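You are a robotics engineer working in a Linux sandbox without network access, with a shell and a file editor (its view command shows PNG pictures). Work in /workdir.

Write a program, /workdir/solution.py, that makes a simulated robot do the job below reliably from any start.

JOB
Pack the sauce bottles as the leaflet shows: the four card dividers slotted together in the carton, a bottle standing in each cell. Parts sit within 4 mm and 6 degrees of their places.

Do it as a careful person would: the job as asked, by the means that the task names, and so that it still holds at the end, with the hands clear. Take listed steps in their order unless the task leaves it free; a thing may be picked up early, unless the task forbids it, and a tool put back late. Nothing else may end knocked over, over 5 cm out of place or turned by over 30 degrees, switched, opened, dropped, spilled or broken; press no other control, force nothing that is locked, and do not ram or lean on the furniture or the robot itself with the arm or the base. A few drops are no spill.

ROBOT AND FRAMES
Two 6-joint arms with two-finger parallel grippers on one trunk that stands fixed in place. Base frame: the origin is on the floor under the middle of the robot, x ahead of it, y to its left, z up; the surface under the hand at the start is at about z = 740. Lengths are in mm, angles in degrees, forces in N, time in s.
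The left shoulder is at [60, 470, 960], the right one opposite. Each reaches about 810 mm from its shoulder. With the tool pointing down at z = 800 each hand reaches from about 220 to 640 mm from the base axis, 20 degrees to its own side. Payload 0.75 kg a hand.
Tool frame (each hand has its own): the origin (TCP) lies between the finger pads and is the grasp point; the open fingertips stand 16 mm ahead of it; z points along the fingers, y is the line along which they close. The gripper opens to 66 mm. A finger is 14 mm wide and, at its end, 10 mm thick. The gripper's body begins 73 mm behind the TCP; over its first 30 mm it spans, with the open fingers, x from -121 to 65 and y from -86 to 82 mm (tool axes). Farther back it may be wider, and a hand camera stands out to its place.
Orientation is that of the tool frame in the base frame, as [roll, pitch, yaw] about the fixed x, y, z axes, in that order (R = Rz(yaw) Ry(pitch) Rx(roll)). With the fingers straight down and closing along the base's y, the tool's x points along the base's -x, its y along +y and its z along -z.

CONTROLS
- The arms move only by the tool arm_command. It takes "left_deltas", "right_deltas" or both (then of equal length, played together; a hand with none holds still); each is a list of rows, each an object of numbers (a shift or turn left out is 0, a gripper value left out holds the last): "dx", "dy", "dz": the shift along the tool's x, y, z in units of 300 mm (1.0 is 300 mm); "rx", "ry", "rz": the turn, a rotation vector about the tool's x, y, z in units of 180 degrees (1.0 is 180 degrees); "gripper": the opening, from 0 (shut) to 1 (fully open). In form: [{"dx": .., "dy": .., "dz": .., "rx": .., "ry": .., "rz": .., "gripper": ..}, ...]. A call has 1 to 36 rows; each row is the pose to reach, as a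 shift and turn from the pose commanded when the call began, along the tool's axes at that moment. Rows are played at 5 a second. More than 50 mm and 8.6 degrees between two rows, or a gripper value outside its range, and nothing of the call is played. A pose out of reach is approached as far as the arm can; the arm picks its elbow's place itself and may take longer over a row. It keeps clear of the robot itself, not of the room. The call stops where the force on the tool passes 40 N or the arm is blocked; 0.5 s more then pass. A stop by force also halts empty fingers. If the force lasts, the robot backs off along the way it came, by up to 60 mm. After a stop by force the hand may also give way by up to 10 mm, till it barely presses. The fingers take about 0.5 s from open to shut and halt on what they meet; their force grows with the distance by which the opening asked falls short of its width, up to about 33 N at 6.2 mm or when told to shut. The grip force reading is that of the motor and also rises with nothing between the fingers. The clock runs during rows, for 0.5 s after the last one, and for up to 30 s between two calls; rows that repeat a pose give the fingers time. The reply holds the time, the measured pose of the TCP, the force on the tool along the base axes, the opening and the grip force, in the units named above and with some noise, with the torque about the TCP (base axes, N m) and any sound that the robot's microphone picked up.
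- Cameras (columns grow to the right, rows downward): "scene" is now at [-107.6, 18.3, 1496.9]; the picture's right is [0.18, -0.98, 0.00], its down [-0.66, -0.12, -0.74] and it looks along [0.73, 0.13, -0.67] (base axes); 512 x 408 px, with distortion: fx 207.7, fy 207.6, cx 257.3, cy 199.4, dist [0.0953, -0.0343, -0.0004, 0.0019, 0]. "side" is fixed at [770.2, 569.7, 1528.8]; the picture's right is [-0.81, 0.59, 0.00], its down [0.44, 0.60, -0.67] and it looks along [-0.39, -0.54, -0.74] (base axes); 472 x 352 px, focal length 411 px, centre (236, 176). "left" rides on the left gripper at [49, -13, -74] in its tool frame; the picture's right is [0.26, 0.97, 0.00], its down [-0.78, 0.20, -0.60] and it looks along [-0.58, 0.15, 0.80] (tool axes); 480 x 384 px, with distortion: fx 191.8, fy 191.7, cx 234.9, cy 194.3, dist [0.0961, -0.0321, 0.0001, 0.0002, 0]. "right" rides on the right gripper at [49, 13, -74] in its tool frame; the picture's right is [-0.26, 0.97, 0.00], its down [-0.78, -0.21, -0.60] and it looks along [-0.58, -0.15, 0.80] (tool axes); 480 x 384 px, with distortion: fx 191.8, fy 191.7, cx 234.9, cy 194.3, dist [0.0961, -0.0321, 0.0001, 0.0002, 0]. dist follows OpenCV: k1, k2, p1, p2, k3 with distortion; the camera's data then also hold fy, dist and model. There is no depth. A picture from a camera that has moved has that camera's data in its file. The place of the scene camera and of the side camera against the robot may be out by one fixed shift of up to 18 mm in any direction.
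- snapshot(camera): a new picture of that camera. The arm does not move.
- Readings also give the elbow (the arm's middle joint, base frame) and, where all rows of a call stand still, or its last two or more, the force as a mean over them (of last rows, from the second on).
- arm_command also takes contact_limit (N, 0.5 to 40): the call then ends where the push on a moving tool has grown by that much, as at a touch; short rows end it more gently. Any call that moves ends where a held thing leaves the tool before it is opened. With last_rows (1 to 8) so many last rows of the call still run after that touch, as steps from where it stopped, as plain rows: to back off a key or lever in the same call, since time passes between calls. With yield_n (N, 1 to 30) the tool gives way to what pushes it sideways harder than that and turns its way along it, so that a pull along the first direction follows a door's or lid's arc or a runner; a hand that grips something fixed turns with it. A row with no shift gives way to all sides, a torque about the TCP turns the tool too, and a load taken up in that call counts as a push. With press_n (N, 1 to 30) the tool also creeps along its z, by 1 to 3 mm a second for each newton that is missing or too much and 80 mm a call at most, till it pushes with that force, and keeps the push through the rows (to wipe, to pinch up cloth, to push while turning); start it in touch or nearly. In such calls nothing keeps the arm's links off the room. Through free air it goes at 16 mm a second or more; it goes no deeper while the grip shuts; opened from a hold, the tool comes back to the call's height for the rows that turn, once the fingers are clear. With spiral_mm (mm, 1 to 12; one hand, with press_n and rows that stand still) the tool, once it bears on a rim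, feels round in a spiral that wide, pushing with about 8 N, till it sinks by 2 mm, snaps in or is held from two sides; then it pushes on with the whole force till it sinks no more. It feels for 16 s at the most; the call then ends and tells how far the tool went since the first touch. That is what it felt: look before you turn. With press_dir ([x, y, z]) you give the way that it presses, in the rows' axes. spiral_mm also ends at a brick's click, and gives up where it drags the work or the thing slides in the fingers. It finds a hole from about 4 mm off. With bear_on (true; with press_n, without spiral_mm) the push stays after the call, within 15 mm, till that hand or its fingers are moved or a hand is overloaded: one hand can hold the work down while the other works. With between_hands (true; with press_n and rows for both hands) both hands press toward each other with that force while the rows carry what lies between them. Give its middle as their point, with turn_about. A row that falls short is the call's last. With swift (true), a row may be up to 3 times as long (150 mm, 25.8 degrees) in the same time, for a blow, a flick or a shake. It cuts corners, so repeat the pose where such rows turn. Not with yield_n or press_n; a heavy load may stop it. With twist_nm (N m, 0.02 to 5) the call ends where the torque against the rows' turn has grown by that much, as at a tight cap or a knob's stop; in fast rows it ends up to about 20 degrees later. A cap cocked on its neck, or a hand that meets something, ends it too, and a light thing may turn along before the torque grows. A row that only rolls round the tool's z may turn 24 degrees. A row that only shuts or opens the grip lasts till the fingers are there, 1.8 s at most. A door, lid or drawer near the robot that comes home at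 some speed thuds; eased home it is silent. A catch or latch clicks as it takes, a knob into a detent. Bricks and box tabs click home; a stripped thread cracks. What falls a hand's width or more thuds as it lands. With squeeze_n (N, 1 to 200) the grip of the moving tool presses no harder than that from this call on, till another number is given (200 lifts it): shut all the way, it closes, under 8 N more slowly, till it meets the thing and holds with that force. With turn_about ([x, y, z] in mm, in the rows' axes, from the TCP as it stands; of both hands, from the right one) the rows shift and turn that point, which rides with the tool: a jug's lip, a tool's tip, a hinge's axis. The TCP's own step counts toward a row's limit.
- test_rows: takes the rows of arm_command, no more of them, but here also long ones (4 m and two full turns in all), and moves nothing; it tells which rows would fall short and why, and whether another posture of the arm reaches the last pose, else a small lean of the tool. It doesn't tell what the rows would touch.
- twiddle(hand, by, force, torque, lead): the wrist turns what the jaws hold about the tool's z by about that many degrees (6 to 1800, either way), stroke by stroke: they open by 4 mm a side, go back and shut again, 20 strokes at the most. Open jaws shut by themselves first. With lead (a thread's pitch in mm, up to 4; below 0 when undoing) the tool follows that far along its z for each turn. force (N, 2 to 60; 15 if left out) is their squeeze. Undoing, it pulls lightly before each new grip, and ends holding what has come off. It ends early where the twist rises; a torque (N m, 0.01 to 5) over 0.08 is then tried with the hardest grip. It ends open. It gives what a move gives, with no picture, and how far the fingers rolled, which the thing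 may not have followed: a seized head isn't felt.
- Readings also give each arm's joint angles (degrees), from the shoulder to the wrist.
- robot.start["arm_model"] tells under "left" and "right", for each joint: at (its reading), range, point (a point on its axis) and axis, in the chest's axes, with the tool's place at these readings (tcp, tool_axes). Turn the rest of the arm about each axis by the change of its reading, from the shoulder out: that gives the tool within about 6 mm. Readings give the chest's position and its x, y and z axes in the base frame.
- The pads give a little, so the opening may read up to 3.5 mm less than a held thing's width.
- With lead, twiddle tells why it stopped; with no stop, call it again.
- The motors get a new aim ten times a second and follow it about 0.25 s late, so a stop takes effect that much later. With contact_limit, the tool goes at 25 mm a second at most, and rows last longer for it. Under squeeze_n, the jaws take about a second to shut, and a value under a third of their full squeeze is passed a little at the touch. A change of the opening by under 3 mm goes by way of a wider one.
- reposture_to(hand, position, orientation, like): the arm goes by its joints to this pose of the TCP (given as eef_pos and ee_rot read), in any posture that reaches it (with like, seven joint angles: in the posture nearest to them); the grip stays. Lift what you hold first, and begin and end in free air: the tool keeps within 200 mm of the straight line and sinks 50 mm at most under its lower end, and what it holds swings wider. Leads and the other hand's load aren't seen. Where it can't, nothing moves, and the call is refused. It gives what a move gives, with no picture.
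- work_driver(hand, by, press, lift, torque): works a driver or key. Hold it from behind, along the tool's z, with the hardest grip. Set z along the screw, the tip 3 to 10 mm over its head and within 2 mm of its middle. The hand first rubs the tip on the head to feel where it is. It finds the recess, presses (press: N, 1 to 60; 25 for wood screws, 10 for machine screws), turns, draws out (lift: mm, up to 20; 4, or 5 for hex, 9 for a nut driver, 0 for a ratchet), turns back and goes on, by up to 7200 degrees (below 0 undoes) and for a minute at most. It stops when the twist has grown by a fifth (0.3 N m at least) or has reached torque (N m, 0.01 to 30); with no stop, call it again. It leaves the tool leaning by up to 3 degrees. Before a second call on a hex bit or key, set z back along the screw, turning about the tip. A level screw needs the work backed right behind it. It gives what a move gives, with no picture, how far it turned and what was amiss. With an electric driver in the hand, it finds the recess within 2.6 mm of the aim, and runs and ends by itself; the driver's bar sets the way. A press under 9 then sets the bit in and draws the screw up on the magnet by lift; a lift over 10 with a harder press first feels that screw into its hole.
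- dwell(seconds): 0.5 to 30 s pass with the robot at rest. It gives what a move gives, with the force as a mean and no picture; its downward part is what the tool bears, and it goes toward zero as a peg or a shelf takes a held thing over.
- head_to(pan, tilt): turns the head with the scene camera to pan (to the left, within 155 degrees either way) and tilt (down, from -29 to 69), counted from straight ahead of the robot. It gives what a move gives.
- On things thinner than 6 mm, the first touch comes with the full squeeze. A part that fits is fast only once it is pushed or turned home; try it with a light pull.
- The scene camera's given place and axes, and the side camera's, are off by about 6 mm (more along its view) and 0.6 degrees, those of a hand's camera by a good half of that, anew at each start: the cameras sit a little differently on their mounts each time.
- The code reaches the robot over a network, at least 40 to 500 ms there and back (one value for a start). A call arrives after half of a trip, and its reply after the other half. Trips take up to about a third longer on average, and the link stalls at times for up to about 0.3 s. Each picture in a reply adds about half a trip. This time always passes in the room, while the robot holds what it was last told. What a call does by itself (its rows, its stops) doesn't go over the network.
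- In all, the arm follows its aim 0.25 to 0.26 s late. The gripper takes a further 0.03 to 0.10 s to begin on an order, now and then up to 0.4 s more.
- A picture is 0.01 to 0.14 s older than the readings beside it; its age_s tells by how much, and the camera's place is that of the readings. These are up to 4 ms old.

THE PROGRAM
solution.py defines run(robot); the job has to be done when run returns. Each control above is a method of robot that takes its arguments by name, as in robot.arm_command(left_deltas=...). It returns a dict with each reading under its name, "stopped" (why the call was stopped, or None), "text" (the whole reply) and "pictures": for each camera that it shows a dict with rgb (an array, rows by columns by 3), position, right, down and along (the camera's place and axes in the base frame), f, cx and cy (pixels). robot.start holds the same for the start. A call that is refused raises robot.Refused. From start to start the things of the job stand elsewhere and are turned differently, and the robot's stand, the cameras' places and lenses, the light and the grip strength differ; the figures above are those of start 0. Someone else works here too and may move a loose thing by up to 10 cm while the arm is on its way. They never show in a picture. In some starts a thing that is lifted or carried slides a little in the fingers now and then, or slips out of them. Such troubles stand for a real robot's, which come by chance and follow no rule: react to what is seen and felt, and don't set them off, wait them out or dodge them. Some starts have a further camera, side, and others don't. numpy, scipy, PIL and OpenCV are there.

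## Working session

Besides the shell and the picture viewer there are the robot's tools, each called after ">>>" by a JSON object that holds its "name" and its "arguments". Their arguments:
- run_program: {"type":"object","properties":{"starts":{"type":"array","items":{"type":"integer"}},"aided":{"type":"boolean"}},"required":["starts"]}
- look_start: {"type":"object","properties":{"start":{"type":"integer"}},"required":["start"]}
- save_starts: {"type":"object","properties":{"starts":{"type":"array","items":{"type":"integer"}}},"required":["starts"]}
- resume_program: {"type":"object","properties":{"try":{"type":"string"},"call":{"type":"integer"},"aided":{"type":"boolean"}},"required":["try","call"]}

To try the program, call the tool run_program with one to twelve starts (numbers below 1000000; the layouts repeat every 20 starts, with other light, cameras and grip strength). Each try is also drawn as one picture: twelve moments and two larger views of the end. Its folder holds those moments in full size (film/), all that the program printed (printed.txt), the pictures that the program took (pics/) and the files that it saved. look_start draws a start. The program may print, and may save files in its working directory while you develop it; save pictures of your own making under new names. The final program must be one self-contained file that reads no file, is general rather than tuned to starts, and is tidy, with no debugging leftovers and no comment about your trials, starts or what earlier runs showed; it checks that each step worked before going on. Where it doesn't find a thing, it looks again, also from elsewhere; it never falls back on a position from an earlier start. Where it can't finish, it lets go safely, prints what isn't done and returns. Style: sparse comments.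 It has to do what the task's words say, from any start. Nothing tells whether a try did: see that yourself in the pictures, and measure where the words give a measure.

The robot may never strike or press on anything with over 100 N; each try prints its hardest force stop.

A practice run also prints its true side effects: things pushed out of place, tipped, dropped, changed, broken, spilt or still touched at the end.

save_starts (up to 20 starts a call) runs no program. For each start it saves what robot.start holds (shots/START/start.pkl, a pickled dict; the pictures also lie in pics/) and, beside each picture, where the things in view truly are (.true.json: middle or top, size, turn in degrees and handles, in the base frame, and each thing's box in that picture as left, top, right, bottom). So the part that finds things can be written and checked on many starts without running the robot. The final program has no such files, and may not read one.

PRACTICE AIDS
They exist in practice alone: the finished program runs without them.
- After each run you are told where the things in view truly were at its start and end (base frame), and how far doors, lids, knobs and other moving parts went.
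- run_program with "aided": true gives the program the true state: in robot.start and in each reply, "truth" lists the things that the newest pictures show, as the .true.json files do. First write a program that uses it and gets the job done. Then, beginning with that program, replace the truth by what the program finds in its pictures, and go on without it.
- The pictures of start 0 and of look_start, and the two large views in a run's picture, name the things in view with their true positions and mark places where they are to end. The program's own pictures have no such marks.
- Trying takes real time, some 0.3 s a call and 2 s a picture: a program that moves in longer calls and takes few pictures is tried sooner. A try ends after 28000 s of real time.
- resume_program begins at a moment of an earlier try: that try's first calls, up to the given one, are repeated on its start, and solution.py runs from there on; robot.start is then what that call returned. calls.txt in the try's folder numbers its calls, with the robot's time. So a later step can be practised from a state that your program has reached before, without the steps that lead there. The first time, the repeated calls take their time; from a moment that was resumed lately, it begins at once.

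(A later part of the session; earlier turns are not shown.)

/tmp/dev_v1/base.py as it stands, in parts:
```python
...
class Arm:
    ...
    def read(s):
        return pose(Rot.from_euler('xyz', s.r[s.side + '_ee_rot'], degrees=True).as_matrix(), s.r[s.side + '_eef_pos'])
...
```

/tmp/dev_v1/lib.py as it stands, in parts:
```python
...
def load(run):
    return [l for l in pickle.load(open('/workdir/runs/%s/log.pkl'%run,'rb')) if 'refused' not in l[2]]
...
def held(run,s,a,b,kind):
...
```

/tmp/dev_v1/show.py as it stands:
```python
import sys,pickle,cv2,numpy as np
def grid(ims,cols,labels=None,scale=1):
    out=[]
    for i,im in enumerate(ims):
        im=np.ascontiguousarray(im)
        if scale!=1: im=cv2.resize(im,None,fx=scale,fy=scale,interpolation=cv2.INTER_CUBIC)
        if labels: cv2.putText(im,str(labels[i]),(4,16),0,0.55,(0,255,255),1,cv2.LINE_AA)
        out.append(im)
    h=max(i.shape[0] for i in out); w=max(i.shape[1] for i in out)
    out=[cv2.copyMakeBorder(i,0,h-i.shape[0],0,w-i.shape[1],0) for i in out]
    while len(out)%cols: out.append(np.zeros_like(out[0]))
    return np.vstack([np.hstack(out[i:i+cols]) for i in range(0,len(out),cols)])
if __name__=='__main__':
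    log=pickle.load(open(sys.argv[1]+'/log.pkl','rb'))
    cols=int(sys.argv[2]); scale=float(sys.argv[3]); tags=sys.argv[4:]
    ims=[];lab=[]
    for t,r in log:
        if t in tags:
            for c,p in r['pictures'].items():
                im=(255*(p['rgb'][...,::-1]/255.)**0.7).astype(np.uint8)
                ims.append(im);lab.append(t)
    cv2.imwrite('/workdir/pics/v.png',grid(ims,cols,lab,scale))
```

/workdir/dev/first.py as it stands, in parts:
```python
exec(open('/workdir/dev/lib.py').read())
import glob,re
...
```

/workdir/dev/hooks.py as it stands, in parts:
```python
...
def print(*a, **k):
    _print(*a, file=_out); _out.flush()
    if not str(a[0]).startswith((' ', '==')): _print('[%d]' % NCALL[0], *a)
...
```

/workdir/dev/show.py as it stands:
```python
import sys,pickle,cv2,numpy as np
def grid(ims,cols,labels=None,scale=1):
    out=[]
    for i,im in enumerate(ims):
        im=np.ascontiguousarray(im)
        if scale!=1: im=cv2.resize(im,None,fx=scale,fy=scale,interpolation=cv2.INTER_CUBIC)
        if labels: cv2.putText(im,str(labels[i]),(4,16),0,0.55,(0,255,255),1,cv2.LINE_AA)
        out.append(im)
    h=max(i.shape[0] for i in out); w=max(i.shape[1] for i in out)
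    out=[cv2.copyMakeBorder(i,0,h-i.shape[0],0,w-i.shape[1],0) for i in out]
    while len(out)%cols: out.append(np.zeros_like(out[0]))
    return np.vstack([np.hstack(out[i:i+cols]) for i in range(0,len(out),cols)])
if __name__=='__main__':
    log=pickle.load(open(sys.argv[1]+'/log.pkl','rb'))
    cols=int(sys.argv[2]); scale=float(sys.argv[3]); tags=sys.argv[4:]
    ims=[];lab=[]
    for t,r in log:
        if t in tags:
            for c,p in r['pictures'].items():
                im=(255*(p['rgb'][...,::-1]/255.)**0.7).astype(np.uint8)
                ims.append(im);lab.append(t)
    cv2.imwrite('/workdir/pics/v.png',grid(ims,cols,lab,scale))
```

```bash
cd /workdir && for a in "013_start36 261 265" "013_start2042 122 127" "013_start2042 245 250"; do set -- $a; awk "/\[$2\]/,/\[$3\]/" runs/013_${1#013_}/dev.txt | grep -v '^     ' | cut -c1-130; echo; done; python - <<'E'
exec(open('/workdir/dev/lib.py').read())
held('013_start2042','left',124,127,'sauce'); held('013_start2042','left',246,250,'sauce'); held('013_start36','right',261,265,'sauce')
held('013_start6126','right',268,276,'sauce'); held('013_start6126','left',268,276,'sauce')
log=load('013_start1021')
for n in (111,112,113):
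    r=log[n][2]; print(n,len(log[n][1]['left_deltas']),r['left_eef_pos'],r['time_s'],r['text'][:200].replace('\n',' | '))
E
```

```text
 [261] r go [564. -39. 831.] miss [-1.3  0.8 -0.6] 0.2deg gap 41.9 F [-11.  -9.   1.]
 [262] r go [564. -39. 831.] miss [-1.2  0.8 -0.5] 0.2deg gap 41.9 F [-9. -6.  1.]
 [263] r grip 0 gap 21.1
 [264] r go [565. -39. 778.] miss [0.9 0.5 3.5] 0.4deg gap 0.1 F [-0. -0. -5.]
 STOP 265 stopped in row 3 (right hand): the held thing left the tool; the commanded pose is now the measured one
Trouble: the right arm stopped: the held thing left the tool.
== recover [] t=358
 [266] l grip 27 gap 26.7
 [267] r grip 0 gap 0.1
 [268] r grip 10 gap 10.2
== survey [] t=361
 [269] r go [ 280. -380. 1082.] miss [ 0.2 -0.2  0.2] 1.5deg gap 10.2 F [6. 2. 3.]
 [271] view scene
== take_bottle ['right', array([ 548., -126.,  740.]), 35] t=366
 [272] r go [ 548. -126.  891.] miss [0.6 2.9 7.3] 1.1deg gap 42.0 F [-6. -5.  2.]
 [273] view right
 [274] r go [ 548. -126.  859.] miss [2.6 2.8 6. ] 1.0deg gap 42.0 F [0. 0. 3.]
 [275] view right
 [276] r go [ 549. -126.  859.] miss [1.1 2.5 3.7] 0.6deg gap 42.0 F [-7. -6.  2.]
 [277] r go [ 549. -126.  859.] miss [0.9 1.8 3. ] 0.5deg gap 42.0 F [2. 1. 3.]
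 [278] r go [ 549. -126.  859.] miss [0.7 1.6 2.6] 0.5deg gap 42.0 F [2. 0. 2.]
 [279] r go [ 549. -126.  859.] miss [0.6 1.4 2.4] 0.4deg gap 42.0 F [1. 1. 3.]
 [280] r go [ 549. -126.  831.] miss [0.3 2.4 2.9] 0.7deg gap 42.0 F [-2. -1.  2.]
 [281] r go [ 549. -126.  831.] miss [-0.2  1.9  1.8] 0.6deg gap 42.0 F [-5. -4.  2.]
 [282] r go [ 549. -126.  831.] miss [0.  1.8 1.9] 0.6deg gap 42.0 F [-6. -4.  2.]
 [283] r go [ 549. -126.  831.] miss [0.2 1.8 2. ] 0.6deg gap 42.0 F [-6. -3.  2.]
 [284] r go [ 549. -126.  831.] miss [0.3 1.8 2. ] 0.6deg gap 42.0 F [-6. -4.  2.]
 [285] r grip 0 gap 20.9
 [286] r go [ 548. -124.  778.] miss [ 1.3 -0.5  3.2] 0.7deg gap 20.8 F [-0. -1. -7.]
 [287] r go [ 549. -125.  866.] miss [-1.   1.9  2.4] 0.6deg gap 20.8 F [ 0.  1. -6.]
== put_bottle ['right'] t=386
 [288] r go [382. 138. 866.] miss [-1.3  0.4  4.2] 0.1deg gap 20.8 F [ -9. -17.  -4.]
 [289] view right
 [290] r go [383. 138. 836.] miss [-1.1  2.6  1.7] 0.5deg gap 20.8 F [-1. -1.  1.]
 [291] view right
 [292] r go [383. 138. 836.] miss [0.3 3.4 0.5] 0.5deg gap 20.8 F [4. 7. 2.]
 [293] r go [383. 138. 836.] miss [-0.4  2.4  2. ] 0.5deg gap 20.8 F [12. 20. -0.]
 [294] r go [383. 138. 836.] miss [-1.  -0.9  0.6] 0.5deg gap 20.8 F [ 2.  3. -3.]
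 [295] r go [383. 138. 816.] miss [-0.5  1.3  4.2] 0.5deg gap 20.8 F [0. 2. 2.]
 [296] r go [383. 138. 779.] miss [-0.4  1.5  4.4] 0.4deg gap 20.8 F [0. 3. 2.]
 [297] r go [383. 138. 756.] miss [-0.2  1.4  3.7] 0.5deg gap 20.8 F [1. 2. 2.]
 [298] r go [383. 138. 746.] miss [-0.2  1.6  4.8] 0.4deg gap 20.8 F [1. 4. 2.]
 [299] r go [383. 138. 746.] miss [-0.2  1.5  2.9] 0.3deg gap 20.8 F [0. 3. 3.]
 [300] r go [383. 138. 746.] miss [-0.2  1.4  2.6] 0.3deg gap 20.8 F [1. 3. 2.]
 [301] r go [383. 138. 746.] miss [-0.1  1.3  2.1] 0.3deg gap 20.8 F [2. 4. 2.]
 [302] r grip 27 gap 26.8
 [303] r go [384. 141. 896.] miss [0.3 0.6 3.9] 0.4deg gap 26.8 F [-0. -1. -5.]
 [304] view right
== take_bottle ['right', array([564., -38., 740.]), 28] t=406
 [305] r go [564. -38. 891.] miss [-0.2  0.9  3.2] 0.5deg gap 41.6 F [-13. -11.  -2.]
 [306] view right
 [307] r go [563. -37. 859.] miss [-0.2  1.2  2.8] 0.5deg gap 41.6 F [-2. -1.  2.]
 [308] view right
 [309] r go [563. -38. 831.] miss [1.5 1.8 4.7] 0.4deg gap 41.6 F [2. 2. 4.]
 [310] r go [563. -38. 831.] miss [0.6 2.3 3.2] 0.6deg gap 41.6 F [11.  9. -2.]
 [311] r go [563. -38. 831.] miss [-0.1  2.1  1.7] 0.6deg gap 41.6 F [14. 12. -3.]
 [312] r go [563. -38. 831.] miss [-0.9  1.2  0.3] 0.6deg gap 41.6 F [1. 0. 2.]
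 [313] r grip 0 gap 21.2
 [314] r go [563. -37. 778.] miss [1.2 0.7 1.8] 0.1deg gap 21.2 F [-1.  0. -6.]
 [315] r go [564. -36. 866.] miss [-0.4  0.2  2.1] 0.3deg gap 21.2 F [-13. -12.  -4.]
== put_bottle ['right'] t=421
 [316] r go [381.  92. 866.] miss [-0.3 -0.3  1.7] 0.3deg gap 21.2 F [-10. -15.  -4.]
 [317] view right
 [318] r go [381.  92. 836.] miss [-0.9  0.8  1.4] 0.4deg gap 21.2 F [1. 3. 2.]
 [319] view right
 [320] r go [381.  92. 836.] miss [0.2 1.  0.6] 0.3deg gap 21.2 F [-11. -15.  -4.]
 [321] r go [381.  92. 816.] miss [-0.2  0.1 -0.1] 0.4deg gap 21.2 F [2. 2. 2.]
 [322] r go [381.  92. 779.] miss [0.  0.2 1.2] 0.2deg gap 21.2 F [0. 1. 2.]
 [323] r go [381.  92. 756.] miss [-0.  -0.   1.7] 0.2deg gap 21.2 F [1. 3. 2.]
 [324] r go [381.  92. 746.] miss [0.3 0.6 1.3] 0.3deg gap 21.2 F [1. 2. 2.]
 [325] r grip 27 gap 27.1
 [326] r go [381.  93. 893.] miss [0.4 0.3 3. ] 0.5deg gap 27.1 F [-1. -1. -4.]
 [327] view right
== take_bottle ['right', array([ 346., -190.,  740.]), 16] t=437
 [328] r go [ 346. -190.  891.] miss [-0.8  1.4  1.1] 0.6deg gap 42.1 F [ 6.  6. -1.]
 [329] view right
 [330] r go [ 346. -190.  859.] miss [ 1.1 -0.1 -0.3] 0.3deg gap 42.1 F [1. 0. 3.]
 [331] view right
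 [332] r go [ 346. -190.  831.] miss [ 0.8  0.4 -0.3] 0.5deg gap 42.1 F [2. 2. 4.]
 [333] r grip 0 gap 21.0
 [334] r go [ 346. -190.  778.] miss [ 0.6  1.  -0.2] 0.2deg gap 21.0 F [-0. -1. -6.]
 [335] r go [ 346. -189.  866.] miss [-0.2 -1.  -0.4] 0.5deg gap 21.0 F [-0. -0. -6.]
== put_bottle ['right'] t=450
 [336] r go [379.  47. 866.] miss [ 0.9 -2.3  0.7] 0.5deg gap 21.0 F [-12. -16.  -5.]
 [337] view right
 [338] r go [379.  46. 836.] miss [ 0.3 -2.1 -0.4] 0.5deg gap 21.0 F [3. 4. 2.]
 [339] view right
 [340] r go [379.  46. 836.] miss [-0.6 -1.  -1.6] 0.3deg gap 21.0 F [-3. -5. -0.]
 [341] r go [379.  46. 816.] miss [-0.3  0.8  5.7] 0.3deg gap 21.0 F [11. 14.  0.]
 [342] r go [379.  46. 816.] miss [0.5 0.3 1.5] 0.2deg gap 21.0 F [13. 17. -1.]
 [343] r go [379.  46. 779.] miss [0.9 0.  1.6] 0.2deg gap 21.0 F [2. 2. 2.]
 [344] r go [379.  46. 756.] miss [ 0.8 -0.2  1.1] 0.4deg gap 21.0 F [1. 2. 2.]
 [345] r go [379.  46. 746.] miss [ 0.4 -0.7  0.9] 0.3deg gap 21.0 F [1. 3. 2.]
 [346] r grip 27 gap 27.2
 [347] r go [379.  47. 890.] miss [ 0.9 -1.1  2.6] 0.5deg gap 27.2 F [-1. -1. -5.]
 [348] view right
== inspect [] t=469
 [349] r go [393.  32. 981.] miss [ 0.9 -1.4  0.3] 0.3deg gap 66.0 F [ 7. 10.  0.]
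 [350] view right
Done: four dividers and nine bottles are in the carton.
 [351] r go [ 280. -380. 1082.] miss [-0.5  0.2 -1. ] 0.5deg gap 66.0 F [5. 3. 3.]

 [122] l go [ 398. -101.  859.] miss [-0.1 -0.2 -1.4] 0.4deg gap 41.9 F [ 2. -2.  4.]
 [123] view left
 [124] l go [ 398. -101.  831.] miss [-0.8  0.5 -0.9] 0.3deg gap 41.9 F [ 2. -2.  3.]
 [125] l grip 0 gap 20.7
 [126] l go [ 397. -101.  778.] miss [ 1.4 -1.2  3.3] 0.8deg gap 0.1 F [ 2. -2. -5.]
 STOP 127 stopped in row 1 (left hand): the held thing left the tool; the commanded pose is now the measured one
Trouble: the left arm stopped: the held thing left the tool.
== recover [] t=183
 [128] l grip 0 gap 0.1
 [129] l grip 10 gap 9.9
 [130] l go [ 398. -101.  877.] miss [ 1.6 -3.3 19.4] 2.3deg gap 9.9 F [-2.  1. -4.]
 [131] r grip 66.0 gap 65.8
== survey [] t=187
 [132] l go [ 280.  380. 1082.] miss [-1.4  1.4 -0.2] 2.2deg gap 9.9 F [-1. -1. -5.]
 [134] view scene
== take_bottle ['left', array([397., -97., 740.]), 28] t=193
 [135] l go [397. -97. 891.] miss [ 1.8 -2.5 17.6] 2.1deg gap 42.2 F [-9. 15. -2.]
 [136] view left
 [137] l go [397. -97. 859.] miss [ 3.  -3.4 15.3] 1.8deg gap 42.2 F [ 1. -1.  3.]
 [138] view left
 [139] l go [397. -98. 859.] miss [ 2.1 -4.  15.6] 2.0deg gap 42.2 F [-8. 16. -0.]
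 [140] l go [397. -98. 859.] miss [ 0.9 -2.6 11.8] 1.4deg gap 42.2 F [0. 1. 2.]
 [141] l go [397. -98. 859.] miss [ 2.5 -4.3 15.5] 1.8deg gap 42.2 F [-8. 13.  1.]
 [142] l go [397. -98. 859.] miss [-0.5 -2.6  9.1] 1.2deg gap 42.2 F [ 3. -3.  2.]
 [143] l go [397. -98. 831.] miss [ 2.5 -5.2 13.8] 2.0deg gap 42.2 F [ 2. -3.  2.]
Trouble: the fingers have landed on something.
== recover [] t=208
 [144] l grip 42 gap 42.2
 [145] l go [ 400. -102.  877.] miss [ 1.5 -4.1 14.9] 1.7deg gap 42.2 F [-1. -0. -5.]
 [146] r grip 66.0 gap 65.8
== survey [] t=212
 [147] l go [ 280.  380. 1082.] miss [-2.1  3.4 -1.9] 2.0deg gap 42.2 F [-0. -1. -5.]
 [149] view scene
== take_bottle ['left', array([398., -98., 740.]), 28] t=217
 [150] l go [398. -98. 891.] miss [ 1.7 -1.4 11.1] 1.1deg gap 42.2 F [-9. 14. -1.]
 [151] view left
 [152] l go [398. -98. 859.] miss [ 1.6 -3.3 10.8] 1.6deg gap 42.2 F [ 2. -2.  2.]
 [153] view left
 [154] l go [398. -98. 859.] miss [ 2.  -3.4 10.4] 1.4deg gap 42.2 F [-4.  7.  1.]
 [155] l go [398. -98. 859.] miss [-0.1 -1.7  5.1] 0.6deg gap 42.2 F [-1.  2.  1.]
 [156] l go [398. -98. 859.] miss [-0.8 -1.3  4.4] 0.4deg gap 42.2 F [ 1. -2.  1.]
 [157] l go [398. -98. 859.] miss [-1.  -1.2  4.1] 0.4deg gap 42.2 F [-3.  4.  2.]
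 [158] l go [398. -98. 831.] miss [ 1.8 -3.   8. ] 1.1deg gap 42.2 F [ 1. -2.  3.]
Trouble: the fingers have landed on something.
== recover [] t=230
 [159] l grip 42 gap 42.2
 [160] l go [ 399. -101.  877.] miss [ 0.3 -1.8  9.7] 1.1deg gap 42.2 F [-1.  0. -5.]
 [161] r grip 66.0 gap 65.8
== survey [] t=234
 [162] l go [ 280.  380. 1082.] miss [-3.2  1.4 -4.3] 1.6deg gap 42.2 F [-1. -0. -5.]
 [164] view scene
== take_bottle ['left', array([398., -98., 740.]), 28] t=239
 [165] l go [398. -98. 891.] miss [0.2 0.5 3.9] 0.3deg gap 42.2 F [-9. 15. -1.]
 [166] view left
 [167] l go [398. -98. 859.] miss [ 0.3 -2.   3.5] 0.8deg gap 42.2 F [ 2. -2.  2.]
 [168] view left
 [169] l go [398. -98. 859.] miss [-0.7 -0.8  3.1] 0.2deg gap 42.2 F [-9. 14. -0.]
 [170] l go [398. -98. 859.] miss [-1.8 -2.5  0.9] 0.7deg gap 42.2 F [ 1. -4.  4.]
 [171] l go [398. -98. 831.] miss [-0.8 -2.1  2.6] 0.2deg gap 42.2 F [0. 1. 2.]
 [172] l go [398. -98. 831.] miss [-0.7 -1.8  3. ] 0.4deg gap 42.2 F [ 4. -8. -4.]
 [173] l go [398. -98. 831.] miss [-1.8 -0.8 -0.1] 0.2deg gap 42.2 F [ 3. -5.  2.]
 [174] l go [398. -98. 831.] miss [-1.9 -1.3  2.1] 0.2deg gap 42.2 F [-6. 12.  0.]
 [175] l go [398. -98. 831.] miss [-2.  -1.5  2.2] 0.3deg gap 42.2 F [-6. 11.  2.]
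 [176] l grip 0 gap 21.0
 [177] l go [395. -99. 778.] miss [ 1.9 -0.2  4.4] 0.5deg gap 21.0 F [-0.  1. -7.]
 [178] l go [397. -99. 866.] miss [-0.9 -0.   1.4] 0.2deg gap 21.0 F [-10.  17.  -5.]
== put_bottle ['left'] t=259
 [179] l go [528.  91. 866.] miss [-6.  -4.3 -0.1] 1.0deg gap 21.0 F [-13.  14.  -4.]
 [180] view left
 [181] l go [529.  90. 837.] miss [-5.4 -4.4 -1.6] 0.9deg gap 21.0 F [ 2. -4.  2.]
 [182] view left
 [183] l go [529.  90. 837.] miss [-5.1 -3.8 -0.5] 0.6deg gap 21.0 F [-11.  13.  -4.]
 [184] l go [529.  90. 837.] miss [-4.2 -4.4  0.7] 0.6deg gap 21.0 F [-12.  14.  -4.]
 [185] l go [529.  90. 837.] miss [-3.1 -4.4  1.2] 0.7deg gap 21.0 F [-12.  14.  -4.]
 [186] l go [529.  90. 837.] miss [-5.1 -2.  -5.6] 0.8deg gap 21.0 F [ 7. -7.  2.]
 [187] l go [529.  90. 817.] miss [ 2.4 -3.6  7.4] 1.1deg gap 21.0 F [ 5. -6. 10.]
 [188] l go [529.  90. 817.] miss [ 1.3 -4.   7.8] 1.4deg gap 21.0 F [ 13. -15.   0.]
 [189] l go [529.  90. 817.] miss [ 0.2 -3.9  7.6] 1.3deg gap 21.0 F [ 14. -14.   1.]
 [190] l go [529.  90. 837.] miss [-1.2 -1.9  1.6] 0.6deg gap 21.0 F [-13.  14.  -4.]
 [191] view left
 [192] l go [529.  90. 837.] miss [-0.8 -3.1  3.8] 1.2deg gap 21.0 F [ 14. -14.  -0.]
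 [193] l go [529.  90. 837.] miss [ 0.1 -2.5  4.1] 1.1deg gap 21.0 F [-4.  7. -1.]
 [194] l go [529.  90. 837.] miss [-0.9 -1.4  2.4] 0.8deg gap 21.0 F [-11.  12.  -3.]
 [195] l go [529.  90. 817.] miss [-0.9 -2.6  1.8] 0.8deg gap 21.0 F [ 2. -0.  3.]
 [196] l go [529.  90. 780.] miss [-0.5 -4.   3.1] 0.9deg gap 21.0 F [ 3. -1.  2.]
 [197] l go [529.  90. 757.] miss [-0.2 -4.7  3.7] 1.0deg gap 21.0 F [ 2. -2.  4.]
 [198] l go [529.  90. 747.] miss [-0.3 -4.9  3.7] 0.9deg gap 21.0 F [-2.  2.  3.]
 [199] l go [529.  90. 747.] miss [ 0.  -4.6  3.5] 0.8deg gap 21.0 F [ 5. -6.  4.]
 [200] l go [529.  90. 747.] miss [ 0.2 -4.5  3.5] 0.8deg gap 21.0 F [ 4. -6.  4.]
 [201] l go [529.  90. 747.] miss [ 0.3 -4.5  3.5] 0.8deg gap 21.0 F [ 4. -5.  5.]
 [202] l go [529.  90. 747.] miss [ 0.3 -4.4  3.5] 0.8deg gap 21.0 F [ 3. -5.  4.]
 [203] l grip 27 gap 26.8
 [204] l go [529.  87. 896.] miss [-0.2 -1.6  4.1] 1.0deg gap 26.8 F [-1.  1. -5.]
 [205] view left
== take_bottle ['right', array([ 380., -286.,  740.]), 16] t=295
 [206] l go [ 280.  380. 1082.] miss [-1.2  0.4 -3.2] 0.7deg gap 26.8 F [ 1. -2. -3.]
 [207] r go [ 380. -286.  891.] miss [-1.2  1.8 -6.6] 0.5deg gap 42.0 F [ 1. -0.  3.]
 [208] view right
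 [209] r go [ 379. -285.  859.] miss [-1.3  2.1 -4.7] 0.6deg gap 42.0 F [ 1. -0.  4.]
 [210] view right
 [211] r go [ 379. -285.  859.] miss [-2.  -0.1 -5.6] 0.8deg gap 42.0 F [ 6.  4. -3.]
 [212] r go [ 379. -285.  859.] miss [-1.  -0.6 -4.9] 0.8deg gap 42.0 F [-1. -1. -4.]
 [213] r go [ 379. -285.  859.] miss [-1.8 -0.1 -5.6] 0.7deg gap 42.0 F [ 5.  4. -2.]
 [214] r go [ 379. -285.  859.] miss [-1.1 -1.  -4.2] 0.7deg gap 42.0 F [ 0.  0. -3.]
 [215] r go [ 379. -285.  831.] miss [-0.4  0.8 -3.2] 0.2deg gap 42.0 F [2. 1. 3.]
 [216] r go [ 379. -285.  831.] miss [-1.6  0.8 -3.8] 0.6deg gap 42.0 F [ 3.  3. -1.]
 [217] r go [ 379. -285.  831.] miss [-1.8  0.5 -4. ] 0.6deg gap 42.0 F [ 4.  4. -2.]
 [218] r go [ 379. -285.  831.] miss [-0.6  0.6 -3.1] 0.3deg gap 42.0 F [-2. -0. -3.]
 [219] r go [ 379. -285.  831.] miss [ 0.2  0.2 -3. ] 0.3deg gap 42.0 F [-1.  0. -3.]
 [220] r grip 0 gap 21.0
 [221] r go [ 379. -285.  778.] miss [-2.3 -0.6 -5.8] 0.9deg gap 21.0 F [ 0.  0. -6.]
 [222] r go [ 377. -285.  866.] miss [-2.4 -0.9 -4.3] 0.6deg gap 21.0 F [ 0.  1. -6.]
== set_down ['right', array([ 356., -104.,  740.])] t=318
 [223] r go [ 375. -286.  866.] miss [-0.1 -1.7 -3.3] 0.4deg gap 21.0 F [-0. -0. -6.]
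 [224] r go [ 356. -104.  866.] miss [-1.   0.5 -0.6] 0.6deg gap 21.0 F [-6. -7. -2.]
 [225] view right
 [226] r go [ 356. -104.  840.] miss [-1.8 -0.3 -2. ] 0.5deg gap 21.0 F [0. 1. 2.]
 [227] r go [ 356. -104.  810.] miss [ 0.4 -0.8 -1.7] 0.2deg gap 21.0 F [ 1. -0.  3.]
 [228] r go [ 356. -104.  770.] miss [-0.2  1.3 -1.8] 0.5deg gap 21.0 F [0. 2. 2.]
 [229] r go [ 356. -104.  752.] miss [-0.9  0.7 -1.5] 0.3deg gap 21.0 F [2. 1. 1.]
 [230] r go [ 356. -104.  743.] miss [-0.9  0.5 -1.9] 0.4deg gap 21.0 F [0. 2. 2.]
 [231] r go [ 356. -104.  739.] miss [0.7 2.5 1.7] 0.4deg gap 21.0 F [-0.  1.  8.]
 [232] r go [ 356. -104.  736.] miss [2.3 4.6 4.9] 0.9deg gap 21.0 F [-0. -0. 11.]
 [233] r go [ 356. -104.  740.] miss [1.7 3.4 1.1] 0.7deg gap 21.0 F [ 4.  7. -2.]
 [234] r grip 34 gap 34.0
 [235] r go [ 356. -104.  878.] miss [ 0.4 -0.4 -3.5] 0.2deg gap 34.0 F [-0.  0. -5.]
 [236] view right
== survey [] t=335
 [237] r go [ 280. -380. 1082.] miss [-0.1  1.  -1.1] 0.5deg gap 34.0 F [-1.  1. -4.]
 [239] view scene
== take_bottle ['left', array([ 357., -103.,  740.]), 22] t=339
 [240] l go [ 357. -103.  891.] miss [-1.3  2.1  4.3] 0.5deg gap 42.2 F [-6. 15. -2.]
 [241] view left
 [242] l go [ 357. -103.  859.] miss [ 0.1 -1.1  4.8] 0.8deg gap 42.2 F [ 1. -2.  2.]
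 [243] view left
 [244] l go [ 357. -103.  859.] miss [-1.2 -0.1  1.9] 0.5deg gap 42.2 F [-8. 16. -0.]
 [245] l go [ 357. -103.  831.] miss [ 0.6 -3.   2.5] 0.7deg gap 42.2 F [ 1. -2.  2.]
 [246] l go [ 357. -103.  831.] miss [-0.3 -2.5  0.9] 0.6deg gap 42.2 F [  6. -13.  -4.]
< truncated lines 241-597 >
...[323] r go [527.  -4. 747.] miss [-1.2  0.2 -1.2] 0.3deg gap 20.9 F [-11. -12.  -1.]
 [324] r grip 27 gap 27.0
 [325] r go [527.  -3. 889.] miss [-0.6  0.3 -4.3] 0.4deg gap 27.0 F [ 1.  1. -5.]
 [326] view right
== take_bottle ['right', array([ 316., -296.,  740.]), 16] t=456
 [327] r go [ 316. -296.  891.] miss [ 1.4  0.1 -1.2] 0.6deg gap 41.7 F [ 5.  4. -1.]
 [328] view right
 [329] r go [ 315. -295.  859.] miss [-0.9  0.5 -2.4] 0.4deg gap 41.7 F [ 1. -0.  3.]
 [330] view right
 [331] r go [ 315. -295.  859.] miss [ 0.5  1.  -1.1] 0.1deg gap 41.7 F [ 0.  2. -3.]
 [332] r go [ 315. -295.  831.] miss [-0.1 -0.6 -2.3] 0.5deg gap 41.7 F [ 1. -1.  4.]
 [333] r grip 0 gap 21.2
 [334] r go [ 315. -295.  778.] miss [-0.3  0.7 -1.5] 0.2deg gap 21.2 F [-0.  1. -6.]
 [335] r go [ 315. -294.  866.] miss [-1.7  0.6 -0.6] 0.4deg gap 21.2 F [ 0.  0. -6.]
== set_down ['right', array([ 380., -104.,  740.])] t=470
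 [336] r go [ 380. -104.  866.] miss [ 0.7  0.1 -0.6] 0.5deg gap 21.2 F [-6. -7. -3.]
 [337] view right
 [338] r go [ 380. -104.  840.] miss [-0.4  0.2 -0.7] 0.4deg gap 21.2 F [2. 0. 2.]
 [339] r go [ 380. -104.  810.] miss [-1.   0.8 -1.7] 0.4deg gap 21.2 F [0. 1. 2.]
 [340] r go [ 380. -104.  770.] miss [-2.9  2.1 -1.4] 0.7deg gap 21.2 F [1. 1. 2.]
 [341] r go [ 380. -104.  752.] miss [-1.9  0.9 -0.4] 0.8deg gap 21.2 F [-0.  1.  2.]
 [342] r go [ 380. -104.  743.] miss [-2.7  0.9 -1.3] 0.7deg gap 21.2 F [1. 2. 1.]
 [343] r go [ 380. -104.  739.] miss [-2.5  1.6  1.9] 0.6deg gap 21.2 F [-1. -1.  6.]
 [344] r go [ 380. -104.  736.] miss [-1.4  3.4  4.9] 0.6deg gap 21.2 F [-2. -2.  8.]
 [345] r go [ 380. -104.  740.] miss [-1.2  3.6  1. ] 0.7deg gap 20.9 F [-4. -6. 10.]
 [346] r grip 34 gap 33.9
 [347] r go [ 380. -102.  874.] miss [ 0.2  2.  -0.1] 0.4deg gap 33.9 F [-1. -1. -5.]
 [348] view right
== survey [] t=488
 [349] r go [ 280. -380. 1082.] miss [-2.   1.1  1.4] 0.2deg gap 33.9 F [-1.  0. -5.]
 [351] view scene
== take_bottle ['left', array([ 379., -102.,  740.]), 22] t=492
 [352] l go [ 379. -102.  891.] miss [-0.9 -0.5  0.7] 0.5deg gap 42.0 F [-9. 17. -1.]
 [353] view left
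 [354] l go [ 379. -102.  859.] miss [-0.8 -1.2  0.9] 0.5deg gap 42.0 F [ 2. -4.  4.]
 [355] view left
 [356] l go [ 379. -102.  831.] miss [-1.4 -1.   1.4] 0.5deg gap 42.0 F [ 2. -4.  4.]
 [357] l go [ 379. -102.  831.] miss [-2.7 -0.5  0.8] 0.4deg gap 42.0 F [-8. 16. -0.]
 [358] l go [ 379. -102.  831.] miss [-3.3 -0.5 -2.1] 0.6deg gap 42.0 F [-3.  8.  1.]
 [359] l go [ 379. -102.  831.] miss [-1.8 -3.1  1.5] 0.6deg gap 42.0 F [ 2. -2. -4.]
 [360] l go [ 379. -102.  831.] miss [-2.  -2.4  0.2] 0.5deg gap 42.0 F [ 10. -18.  -3.]
 [361] l grip 0 gap 20.9
 [362] l go [ 377. -103.  778.] miss [-1.2  2.  -2.1] 0.7deg gap 20.9 F [-1.  0. -5.]
 [363] l go [ 379. -107.  867.] miss [-0.4 -0.1  3.8] 0.4deg gap 20.9 F [ 10. -19.   2.]
== put_bottle ['left'] t=511
 [364] l go [484.  90. 866.] miss [-4.9 -3.1 -3.1] 0.9deg gap 20.9 F [-10.  12.  -4.]
 [365] view left
 [366] l go [484.  90. 837.] miss [-3.7 -2.5 -2. ] 0.6deg gap 20.9 F [ 1. -2.  3.]
 [367] view left
 [368] l go [484.  90. 837.] miss [-4.2 -0.6 -3.1] 0.5deg gap 20.9 F [-10.  12.  -3.]
 [369] l go [484.  90. 837.] miss [-3.6 -1.1 -2.6] 0.4deg gap 20.9 F [-9. 11. -3.]
 [370] l go [484.  90. 837.] miss [-2.  -2.5  2. ] 0.4deg gap 20.9 F [ 3. -4. -5.]
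 [371] l go [484.  90. 837.] miss [-2.3 -2.   2. ] 0.3deg gap 20.9 F [-5.  6. -1.]
 [372] l go [484.  90. 817.] miss [-3.4 -1.8 -1.1] 0.7deg gap 20.9 F [ 2. -2.  2.]
 [373] l go [484.  90. 780.] miss [-3.3 -2.6 -1.2] 0.6deg gap 20.9 F [ 2. -2.  2.]
 [374] l go [484.  90. 757.] miss [-3.1 -2.4  0. ] 0.5deg gap 20.9 F [ 1. -2.  2.]
 [375] l go [484.  90. 747.] miss [-3.2 -2.2 -1.2] 0.6deg gap 20.9 F [ 1. -1.  1.]
 [376] l go [484.  90. 747.] miss [-2.9 -2.2 -1.7] 0.4deg gap 20.9 F [ 10. -11.  -3.]
 [377] l go [484.  90. 747.] miss [-1.7 -1.7 -0.2] 0.3deg gap 20.9 F [-2.  1. -5.]
 [378] l go [484.  90. 747.] miss [-0.5 -3.3 -0.4] 0.6deg gap 20.9 F [  9. -10.  -2.]
 [379] l go [484.  90. 747.] miss [-1.5 -2.1 -0.5] 0.3deg gap 20.9 F [ 7. -8. -3.]
 [380] l grip 27 gap 27.0
 [381] l go [481.  90. 890.] miss [-1.6  0.6 -2.2] 0.3deg gap 27.0 F [ 0. -0. -4.]
 [382] view left
== take_bottle ['right', array([ 570., -309.,  740.]), 28] t=532
 [383] l go [ 280.  380. 1082.] miss [-1.6  1.4 -3.5] 0.6deg gap 27.0 F [-1. -1. -5.]
 [384] r go [ 570. -309.  891.] miss [ 0.4 -1.5 -2.5] 0.4deg gap 41.6 F [-8. -2.  1.]
 [385] view right
 [386] r go [ 571. -308.  859.] miss [-0.9 -0.7 -0.8] 0.5deg gap 41.6 F [ 2. -0.  2.]
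 [387] view right
 [388] r go [ 571. -308.  831.] miss [-0.2 -1.2 -0.7] 0.6deg gap 41.6 F [1. 1. 2.]
 [389] r grip 0 gap 20.9
 [390] r go [ 571. -309.  778.] miss [-0.6 -1.1 -3. ] 0.4deg gap 20.9 F [-0.  1. -6.]
 [391] r go [ 570. -310.  866.] miss [-1.7 -0.4 -1.6] 0.6deg gap 20.9 F [ 0. -0. -5.]
== put_bottle ['right'] t=548
 [392] r go [483.  44. 866.] miss [-0.8 -0.7  1. ] 0.3deg gap 20.9 F [-11. -15.  -4.]
 [393] view right
 [394] r go [483.  44. 837.] miss [-3.5  0.7 -3.3] 0.7deg gap 20.9 F [13. 17. -0.]
 [395] view right
 [396] r go [483.  44. 837.] miss [-2.7  2.4  0.6] 0.7deg gap 20.9 F [-12. -14.  -3.]
 [397] r go [483.  44. 837.] miss [-1.4  2.   0.1] 0.5deg gap 20.9 F [-12. -15.  -4.]
 [398] r go [483.  44. 837.] miss [ 2.8 -0.2  0.9] 0.4deg gap 20.9 F [1. 2. 0.]
 [399] r go [483.  44. 837.] miss [-0.5 -0.9 -3.5] 0.5deg gap 20.9 F [ 9. 12. -2.]
 [400] r go [483.  44. 817.] miss [-0.6 -0.4 -0.2] 0.4deg gap 20.9 F [11. 14. -1.]
 [401] r go [483.  44. 780.] miss [-2.   2.1  1.1] 0.9deg gap 20.9 F [1. 1. 2.]
 [402] r go [483.  44. 757.] miss [-1.4  1.4  0.5] 0.7deg gap 20.9 F [2. 2. 2.]
 [403] r go [483.  44. 747.] miss [-1.3  0.7 -0.6] 0.6deg gap 20.9 F [-1. -1.  2.]
 [404] r go [483.  44. 747.] miss [-0.1 -0.4 -1. ] 0.3deg gap 20.9 F [ 7.  9. -3.]
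 [405] r grip 27 gap 26.8
 [406] r go [484.  43. 890.] miss [-0.8  1.1 -0.4] 0.4deg gap 26.8 F [-0.  0. -5.]
 [407] view right
== take_bottle ['right', array([ 366., -192.,  740.]), 22] t=569
 [408] r go [ 366. -192.  891.] miss [ 1.8  1.1 -0.6] 0.4deg gap 41.8 F [ 4.  6. -2.]
 [409] view right
 [410] r go [ 365. -191.  859.] miss [ 0.3  0.5 -1.2] 0.2deg gap 41.8 F [2. 2. 3.]
 [411] view right
 [412] r go [ 365. -191.  831.] miss [-0.6  2.  -0.3] 0.4deg gap 41.8 F [1. 1. 3.]
 [413] r go [ 365. -191.  831.] miss [-1.1  0.8 -0.9] 0.6deg gap 41.8 F [ 2.  4. -4.]
 [414] r go [ 365. -191.  831.] miss [-1.1  0.7 -0.9] 0.6deg gap 41.8 F [ 2.  5. -3.]
 [415] r grip 0 gap 21.2
 [416] r go [ 366. -191.  778.] miss [ 0.2  1.8 -1.5] 0.4deg gap 21.2 F [-1.  0. -6.]
 [417] r go [ 366. -189.  866.] miss [-1.5  1.3  0.5] 0.4deg gap 21.2 F [ 0.  1. -5.]
== put_bottle ['right'] t=582
 [418] r go [482.  -3. 866.] miss [ 0.3 -1.8 -0.3] 0.5deg gap 21.2 F [-12. -12.  -4.]
 [419] view right
 [420] r go [482.  -3. 837.] miss [-0.7 -1.6 -1.7] 0.5deg gap 21.2 F [12. 14.  0.]
 [421] view right
 [422] r go [482.  -3. 837.] miss [ 0.1 -0.   0.2] 0.3deg gap 21.2 F [-11. -11.  -3.]
 [423] r go [482.  -3. 817.] miss [-1.9 -0.4  0.3] 0.3deg gap 21.2 F [0. 1. 1.]
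 [424] r go [482.  -3. 780.] miss [-0.6  1.   0.2] 0.1deg gap 21.2 F [1. 2. 2.]
 [425] r go [482.  -3. 757.] miss [-0.6  0.1  0.5] 0.3deg gap 21.2 F [1. 2. 3.]
 [426] r go [482.  -3. 747.] miss [ 0.7 -1.1  0.4] 0.4deg gap 21.2 F [2. 2. 2.]
 [427] r grip 27 gap 26.8
 [428] r go [482.  -3. 890.] miss [-2.   2.1  1.2] 0.9deg gap 27.1 F [ 1.  1. -4.]
 [429] view right
== take_bottle ['right', array([ 708., -320.,  740.]), 35] t=597
 [430] r go [ 708. -320.  891.] miss [-1.7 -2.1  0.9] 0.5deg gap 42.1 F [-12.  -4.  -0.]
 [431] view right
 [432] r go [ 709. -320.  859.] miss [-0.8 -1.5  0.7] 0.8deg gap 42.1 F [ 2. -0.  4.]
 [433] view right
 [434] r go [ 709. -320.  831.] miss [-1.2  0.2 -0.9] 0.5deg gap 42.1 F [ 0. -0.  2.]
 [435] r go [ 709. -320.  831.] miss [-0.2 -0.6 -0.7] 0.4deg gap 42.1 F [-9. -1.  2.]
 [436] r grip 0 gap 21.0
 [437] r go [ 710. -322.  778.] miss [-1.8 -3.6 -3. ] 0.9deg gap 21.0 F [ 1. -0. -6.]
 [438] r go [ 708. -326.  866.] miss [-1.8 -1.9 -0.9] 0.6deg gap 21.0 F [ 1.  1. -5.]
== put_bottle ['right'] t=611
 [439] r go [438.  90. 866.] miss [ 0.6 -0.9  2.5] 0.2deg gap 20.8 F [-12. -15.  -4.]
 [440] view right
 [441] r go [439.  90. 837.] miss [-2.1 -1.  -2.9] 0.5deg gap 20.8 F [-4. -7. -0.]
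 [442] view right
 [443] r go [439.  90. 837.] miss [-1.5  0.2 -1.8] 0.5deg gap 20.8 F [ -9. -12.  -3.]
 [444] r go [439.  90. 837.] miss [-1.6  0.1 -1.6] 0.3deg gap 20.8 F [ 8. 10. -3.]
 [445] r go [439.  90. 817.] miss [-1.1  1.1  1.9] 0.3deg gap 20.8 F [0. 0. 1.]
 [446] r go [439.  90. 780.] miss [0.7 0.9 0.5] 0.2deg gap 20.8 F [0. 3. 1.]
 [447] r go [439.  90. 757.] miss [2.  0.7 1.7] 0.2deg gap 20.8 F [0. 2. 2.]
 [448] r go [439.  90. 747.] miss [0.6 0.5 1. ] 0.1deg gap 20.8 F [1. 2. 2.]
 [449] r grip 27 gap 26.8
 [450] r go [438.  93. 891.] miss [-0.5  1.4  1.7] 0.5deg gap 26.8 F [ 1.  1. -4.]
 [451] view right
== take_bottle ['right', array([ 481., -211.,  740.]), 22] t=630
 [452] r go [ 481. -211.  891.] miss [ 1.4 -0.3 -0.6] 0.4deg gap 41.9 F [ 8.  5. -2.]
 [453] view right
 [454] r go [ 481. -211.  859.] miss [ 0.4  0.6 -0.4] 0.3deg gap 41.9 F [ 1. -1.  3.]
 [455] view right
 [456] r go [ 481. -211.  831.] miss [ 1.6  1.  -0.1] 0.4deg gap 41.9 F [-0.  0.  3.]
 [457] r go [ 481. -211.  831.] miss [ 0.1  0.7 -1.7] 0.3deg gap 41.9 F [ 6.  6. -4.]
 [458] r grip 0 gap 21.0
 [459] r go [ 481. -210.  778.] miss [ 0.6 -1.5 -0.3] 0.6deg gap 21.0 F [-1. -0. -5.]
 [460] r go [ 482. -212.  866.] miss [-0.3 -1.4 -1.4] 0.5deg gap 21.0 F [-0.  1. -5.]
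== put_bottle ['right'] t=642
 [461] r go [437.  44. 866.] miss [-1.4  1.4  2.1] 0.5deg gap 21.1 F [ -9. -15.  -3.]
 [462] view right
 [463] r go [437.  44. 837.] miss [-2.   1.2 -1.2] 0.5deg gap 21.0 F [12. 17. -0.]
 [464] view right
 [465] r go [437.  44. 837.] miss [-0.5  1.1 -0.5] 0.3deg gap 21.1 F [11. 18. -0.]
 [466] r go [437.  44. 817.] miss [-0.3  1.4  2.6] 0.4deg gap 21.0 F [10. 15. -1.]
 [467] r go [437.  44. 780.] miss [-1.4  1.5  0.6] 0.4deg gap 21.1 F [1. 0. 2.]
 [468] r go [437.  44. 757.] miss [-0.3  1.6  0.4] 0.3deg gap 21.1 F [1. 2. 2.]
 [469] r go [437.  44. 747.] miss [0.3 1.3 1.5] 0.3deg gap 21.1 F [1. 2. 2.]
 [470] r grip 27 gap 26.9
 [471] r go [439.  46. 897.] miss [1.1 0.5 1.4] 0.3deg gap 26.9 F [ 0.  1. -5.]
 [472] view right
== take_bottle ['right', array([ 480., -131.,  740.]), 16] t=658
 [473] r go [ 480. -131.  891.] miss [ 1.  -0.3  0.7] 0.4deg gap 41.8 F [ 9.  7. -1.]
 [474] view right
 [475] r go [ 480. -131.  859.] miss [0.4 0.1 0.8] 0.1deg gap 41.8 F [1. 0. 3.]
 [476] view right
 [477] r go [ 480. -131.  831.] miss [-1.1  0.8 -0.2] 0.4deg gap 41.8 F [2. 1. 3.]
 [478] r go [ 480. -131.  831.] miss [-1.1 -0.1 -1.3] 0.3deg gap 41.8 F [ 6.  5. -4.]
 [479] r grip 0 gap 21.0
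 [480] r go [ 480. -131.  778.] miss [-0.  -0.4 -0.4] 0.4deg gap 21.0 F [-1.  0. -6.]
 [481] r go [ 480. -132.  866.] miss [ 1.3 -1.   0.2] 0.4deg gap 21.0 F [ 0.  0. -6.]
== put_bottle ['right'] t=671
 [482] r go [436.  -2. 866.] miss [ 0.7 -1.1  0.5] 0.3deg gap 21.0 F [-12. -13.  -5.]
 [483] view right
 [484] r go [437.  -2. 837.] miss [ 0.   0.5 -0.5] 0.4deg gap 21.0 F [2. 1. 2.]
 [485] view right
 [486] r go [436.  -2. 817.] miss [ 0.   0.3 -1.6] 0.4deg gap 21.0 F [0. 2. 2.]
 [487] r go [436.  -2. 780.] miss [ 0.9 -0.3 -0.4] 0.4deg gap 21.0 F [0. 1. 2.]
 [488] r go [436.  -2. 757.] miss [-1.1 -0.4 -0.9] 0.5deg gap 21.0 F [-0. -2.  0.]
 [489] r go [436.  -2. 747.] miss [ 0.6  0.9 -0.1] 0.3deg gap 21.0 F [1. 2. 1.]
 [490] r grip 27 gap 26.6
 [491] r go [438.  -1. 890.] miss [0.8 1.7 1.5] 0.6deg gap 26.6 F [-1.  0. -5.]
 [492] view right
== inspect [] t=686
 [493] r go [444. -11. 982.] miss [0.5 0.7 1.7] 0.3deg gap 65.7 F [ 8.  9. -0.]
 [494] view right
Done: four dividers and nine bottles are in the carton.
 [495] r go [ 280. -380. 1082.] miss [-2.8 -0.  -0.9] 0.5deg gap 65.7 F [4. 3. 3.]

013_start2042 left
  124 st 571 [396.0, -104.0, 788.0] d [20.  2. 43.] 0 F [ 2. -2.  3.] gap 41.9 179.9
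  125 st 570 [396.0, -104.0, 788.0] d [20.  2. 43.] 0 F [ 3. -3.  5.] gap 20.7 181.1
  126 st 574 [395.0, -101.0, 788.0] d [44.  1. 77.] 0 F [ 2. -2. -5.] gap 0.1 182.6
  127 st 574 [395.0, -101.0, 788.0] d [42.  1. 78.] 0 F [-2.  2.  0.] gap 0.1 183.4
013_start2042 left
  246 st 574 [356.0, -107.0, 788.0] d [19.  3. 45.] 0 F [  6. -13.  -4.] gap 42.2 350.2
  247 st 574 [356.0, -107.0, 788.0] d [17.  3. 47.] 0 F [ 5. -9. -2.] gap 42.2 351.0
  248 st 574 [356.0, -107.0, 788.0] d [17.  2. 47.] 1 F [  9. -16.   1.] gap 20.9 352.1
  249 st 579 [355.0, -107.0, 788.0] d [36.  1. 86.] 0 F [ 0.  1. -5.] gap 0.0 353.7
  250 st 580 [355.0, -107.0, 788.0] d [40. -0. 90.] 0 F [ 3. -7.  2.] gap 0.0 354.5
013_start36 right
  261 st 547 [566.0, -41.0, 788.0] d [23.  1. 42.] 0 F [-11.  -9.   1.] gap 41.9 353.2
  262 st 547 [566.0, -41.0, 788.0] d [23.  1. 42.] 0 F [-9. -6.  1.] gap 41.9 354.0
  263 st 547 [567.0, -42.0, 788.0] d [24.  1. 42.] 1 F [-5. -4.  2.] gap 21.1 355.1
  264 st 551 [565.0, -40.0, 788.0] d [48.  3. 75.] 0 F [-0. -0. -5.] gap 0.1 356.7
  265 st 553 [565.0, -40.0, 788.0] d [60.  3. 86.] 0 F [1. 0. 3.] gap 0.1 357.7
013_start6126 right
  269 st 460 [484.0, -191.0, 788.0] d [10.  3. 48.] 0 F [0. 1. 3.] gap 41.8 385.3
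  270 st 460 [485.0, -192.0, 788.0] d [10.  2. 48.] 0 F [-1. -2.  4.] gap 20.7 386.6
  271 st 467 [484.0, -193.0, 825.0] d [10.  2. 48.] 0 F [-0.  0. -6.] gap 20.7 388.2
  272 st 494 [484.0, -193.0, 907.0] d [11.  1. 53.] 0 F [ 0.  0. -6.] gap 20.6 390.4
  273 st 586 [356.0, 55.0, 909.0] d [10.  5. 54.] 0 F [ -7. -15.  -5.] gap 20.6 394.3
  275 st 575 [358.0, 52.0, 881.0] d [11.  5. 55.] 0 F [ 8. 16. -0.] gap 20.6 397.1
013_start6126 left
  269 st 411 [403.0, 62.0, 792.0] d [-220. -264.  297.] 0 F [ 0. -0. -2.] gap 27.1 385.3
  270 st 411 [403.0, 62.0, 792.0] d [-220. -264.  297.] 0 F [ 1. -2. -2.] gap 27.1 386.6
  271 st 411 [403.0, 62.0, 792.0] d [-219. -264.  297.] 0 F [ 1. -1. -1.] gap 27.1 388.2
  272 st 411 [403.0, 62.0, 792.0] d [-219. -264.  298.] 0 F [ 2. -2. -2.] gap 27.1 390.4
  273 st 411 [356.0, 55.0, 909.0] d [-179. -284.  180.] 0 F [ 1. -1. -1.] gap 27.1 394.3
  275 st 411 [358.0, 52.0, 881.0] d [-181. -288.  208.] 0 F [ 1. -1. -1.] gap 27.1 397.1
111 5 [582.9, 57.3, 869.6] 147.4 time_s: 147.4 | left_eef_pos: [582.9, 57.3, 869.6] | left_ee_rot: [-178.1, 30.3, 141.5] | left_force: [0.6, -0.3, -4.6] | left_wrist_torque: [-0.08, -0.05, -0.07] | left_finger_gap: 0.3 | left_finger_force: 25.2 | 
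112 8 [582.7, 57.8, 870.8] 148.2 time_s: 148.2 | left_eef_pos: [582.7, 57.8, 870.8] | left_ee_rot: [-178.1, 30.2, 141.5] | left_force: [-3.6, 2.5, 0.4] | left_wrist_torque: [-0.04, 0.01, -0.03] | left_finger_gap: 0.3 | left_finger_force: 25.2 | le
113 2 [582.7, 57.8, 870.9] 149.2 time_s: 149.2 | left_eef_pos: [582.7, 57.8, 870.9] | left_ee_rot: [-178.1, 30.2, 141.5] | left_force: [-3.1, 3.0, -0.4] | left_mean force: [-3.76, 2.79, -0.23] | left_wrist_torque: [-0.06, 0.06, 0.02] | left_fing
```

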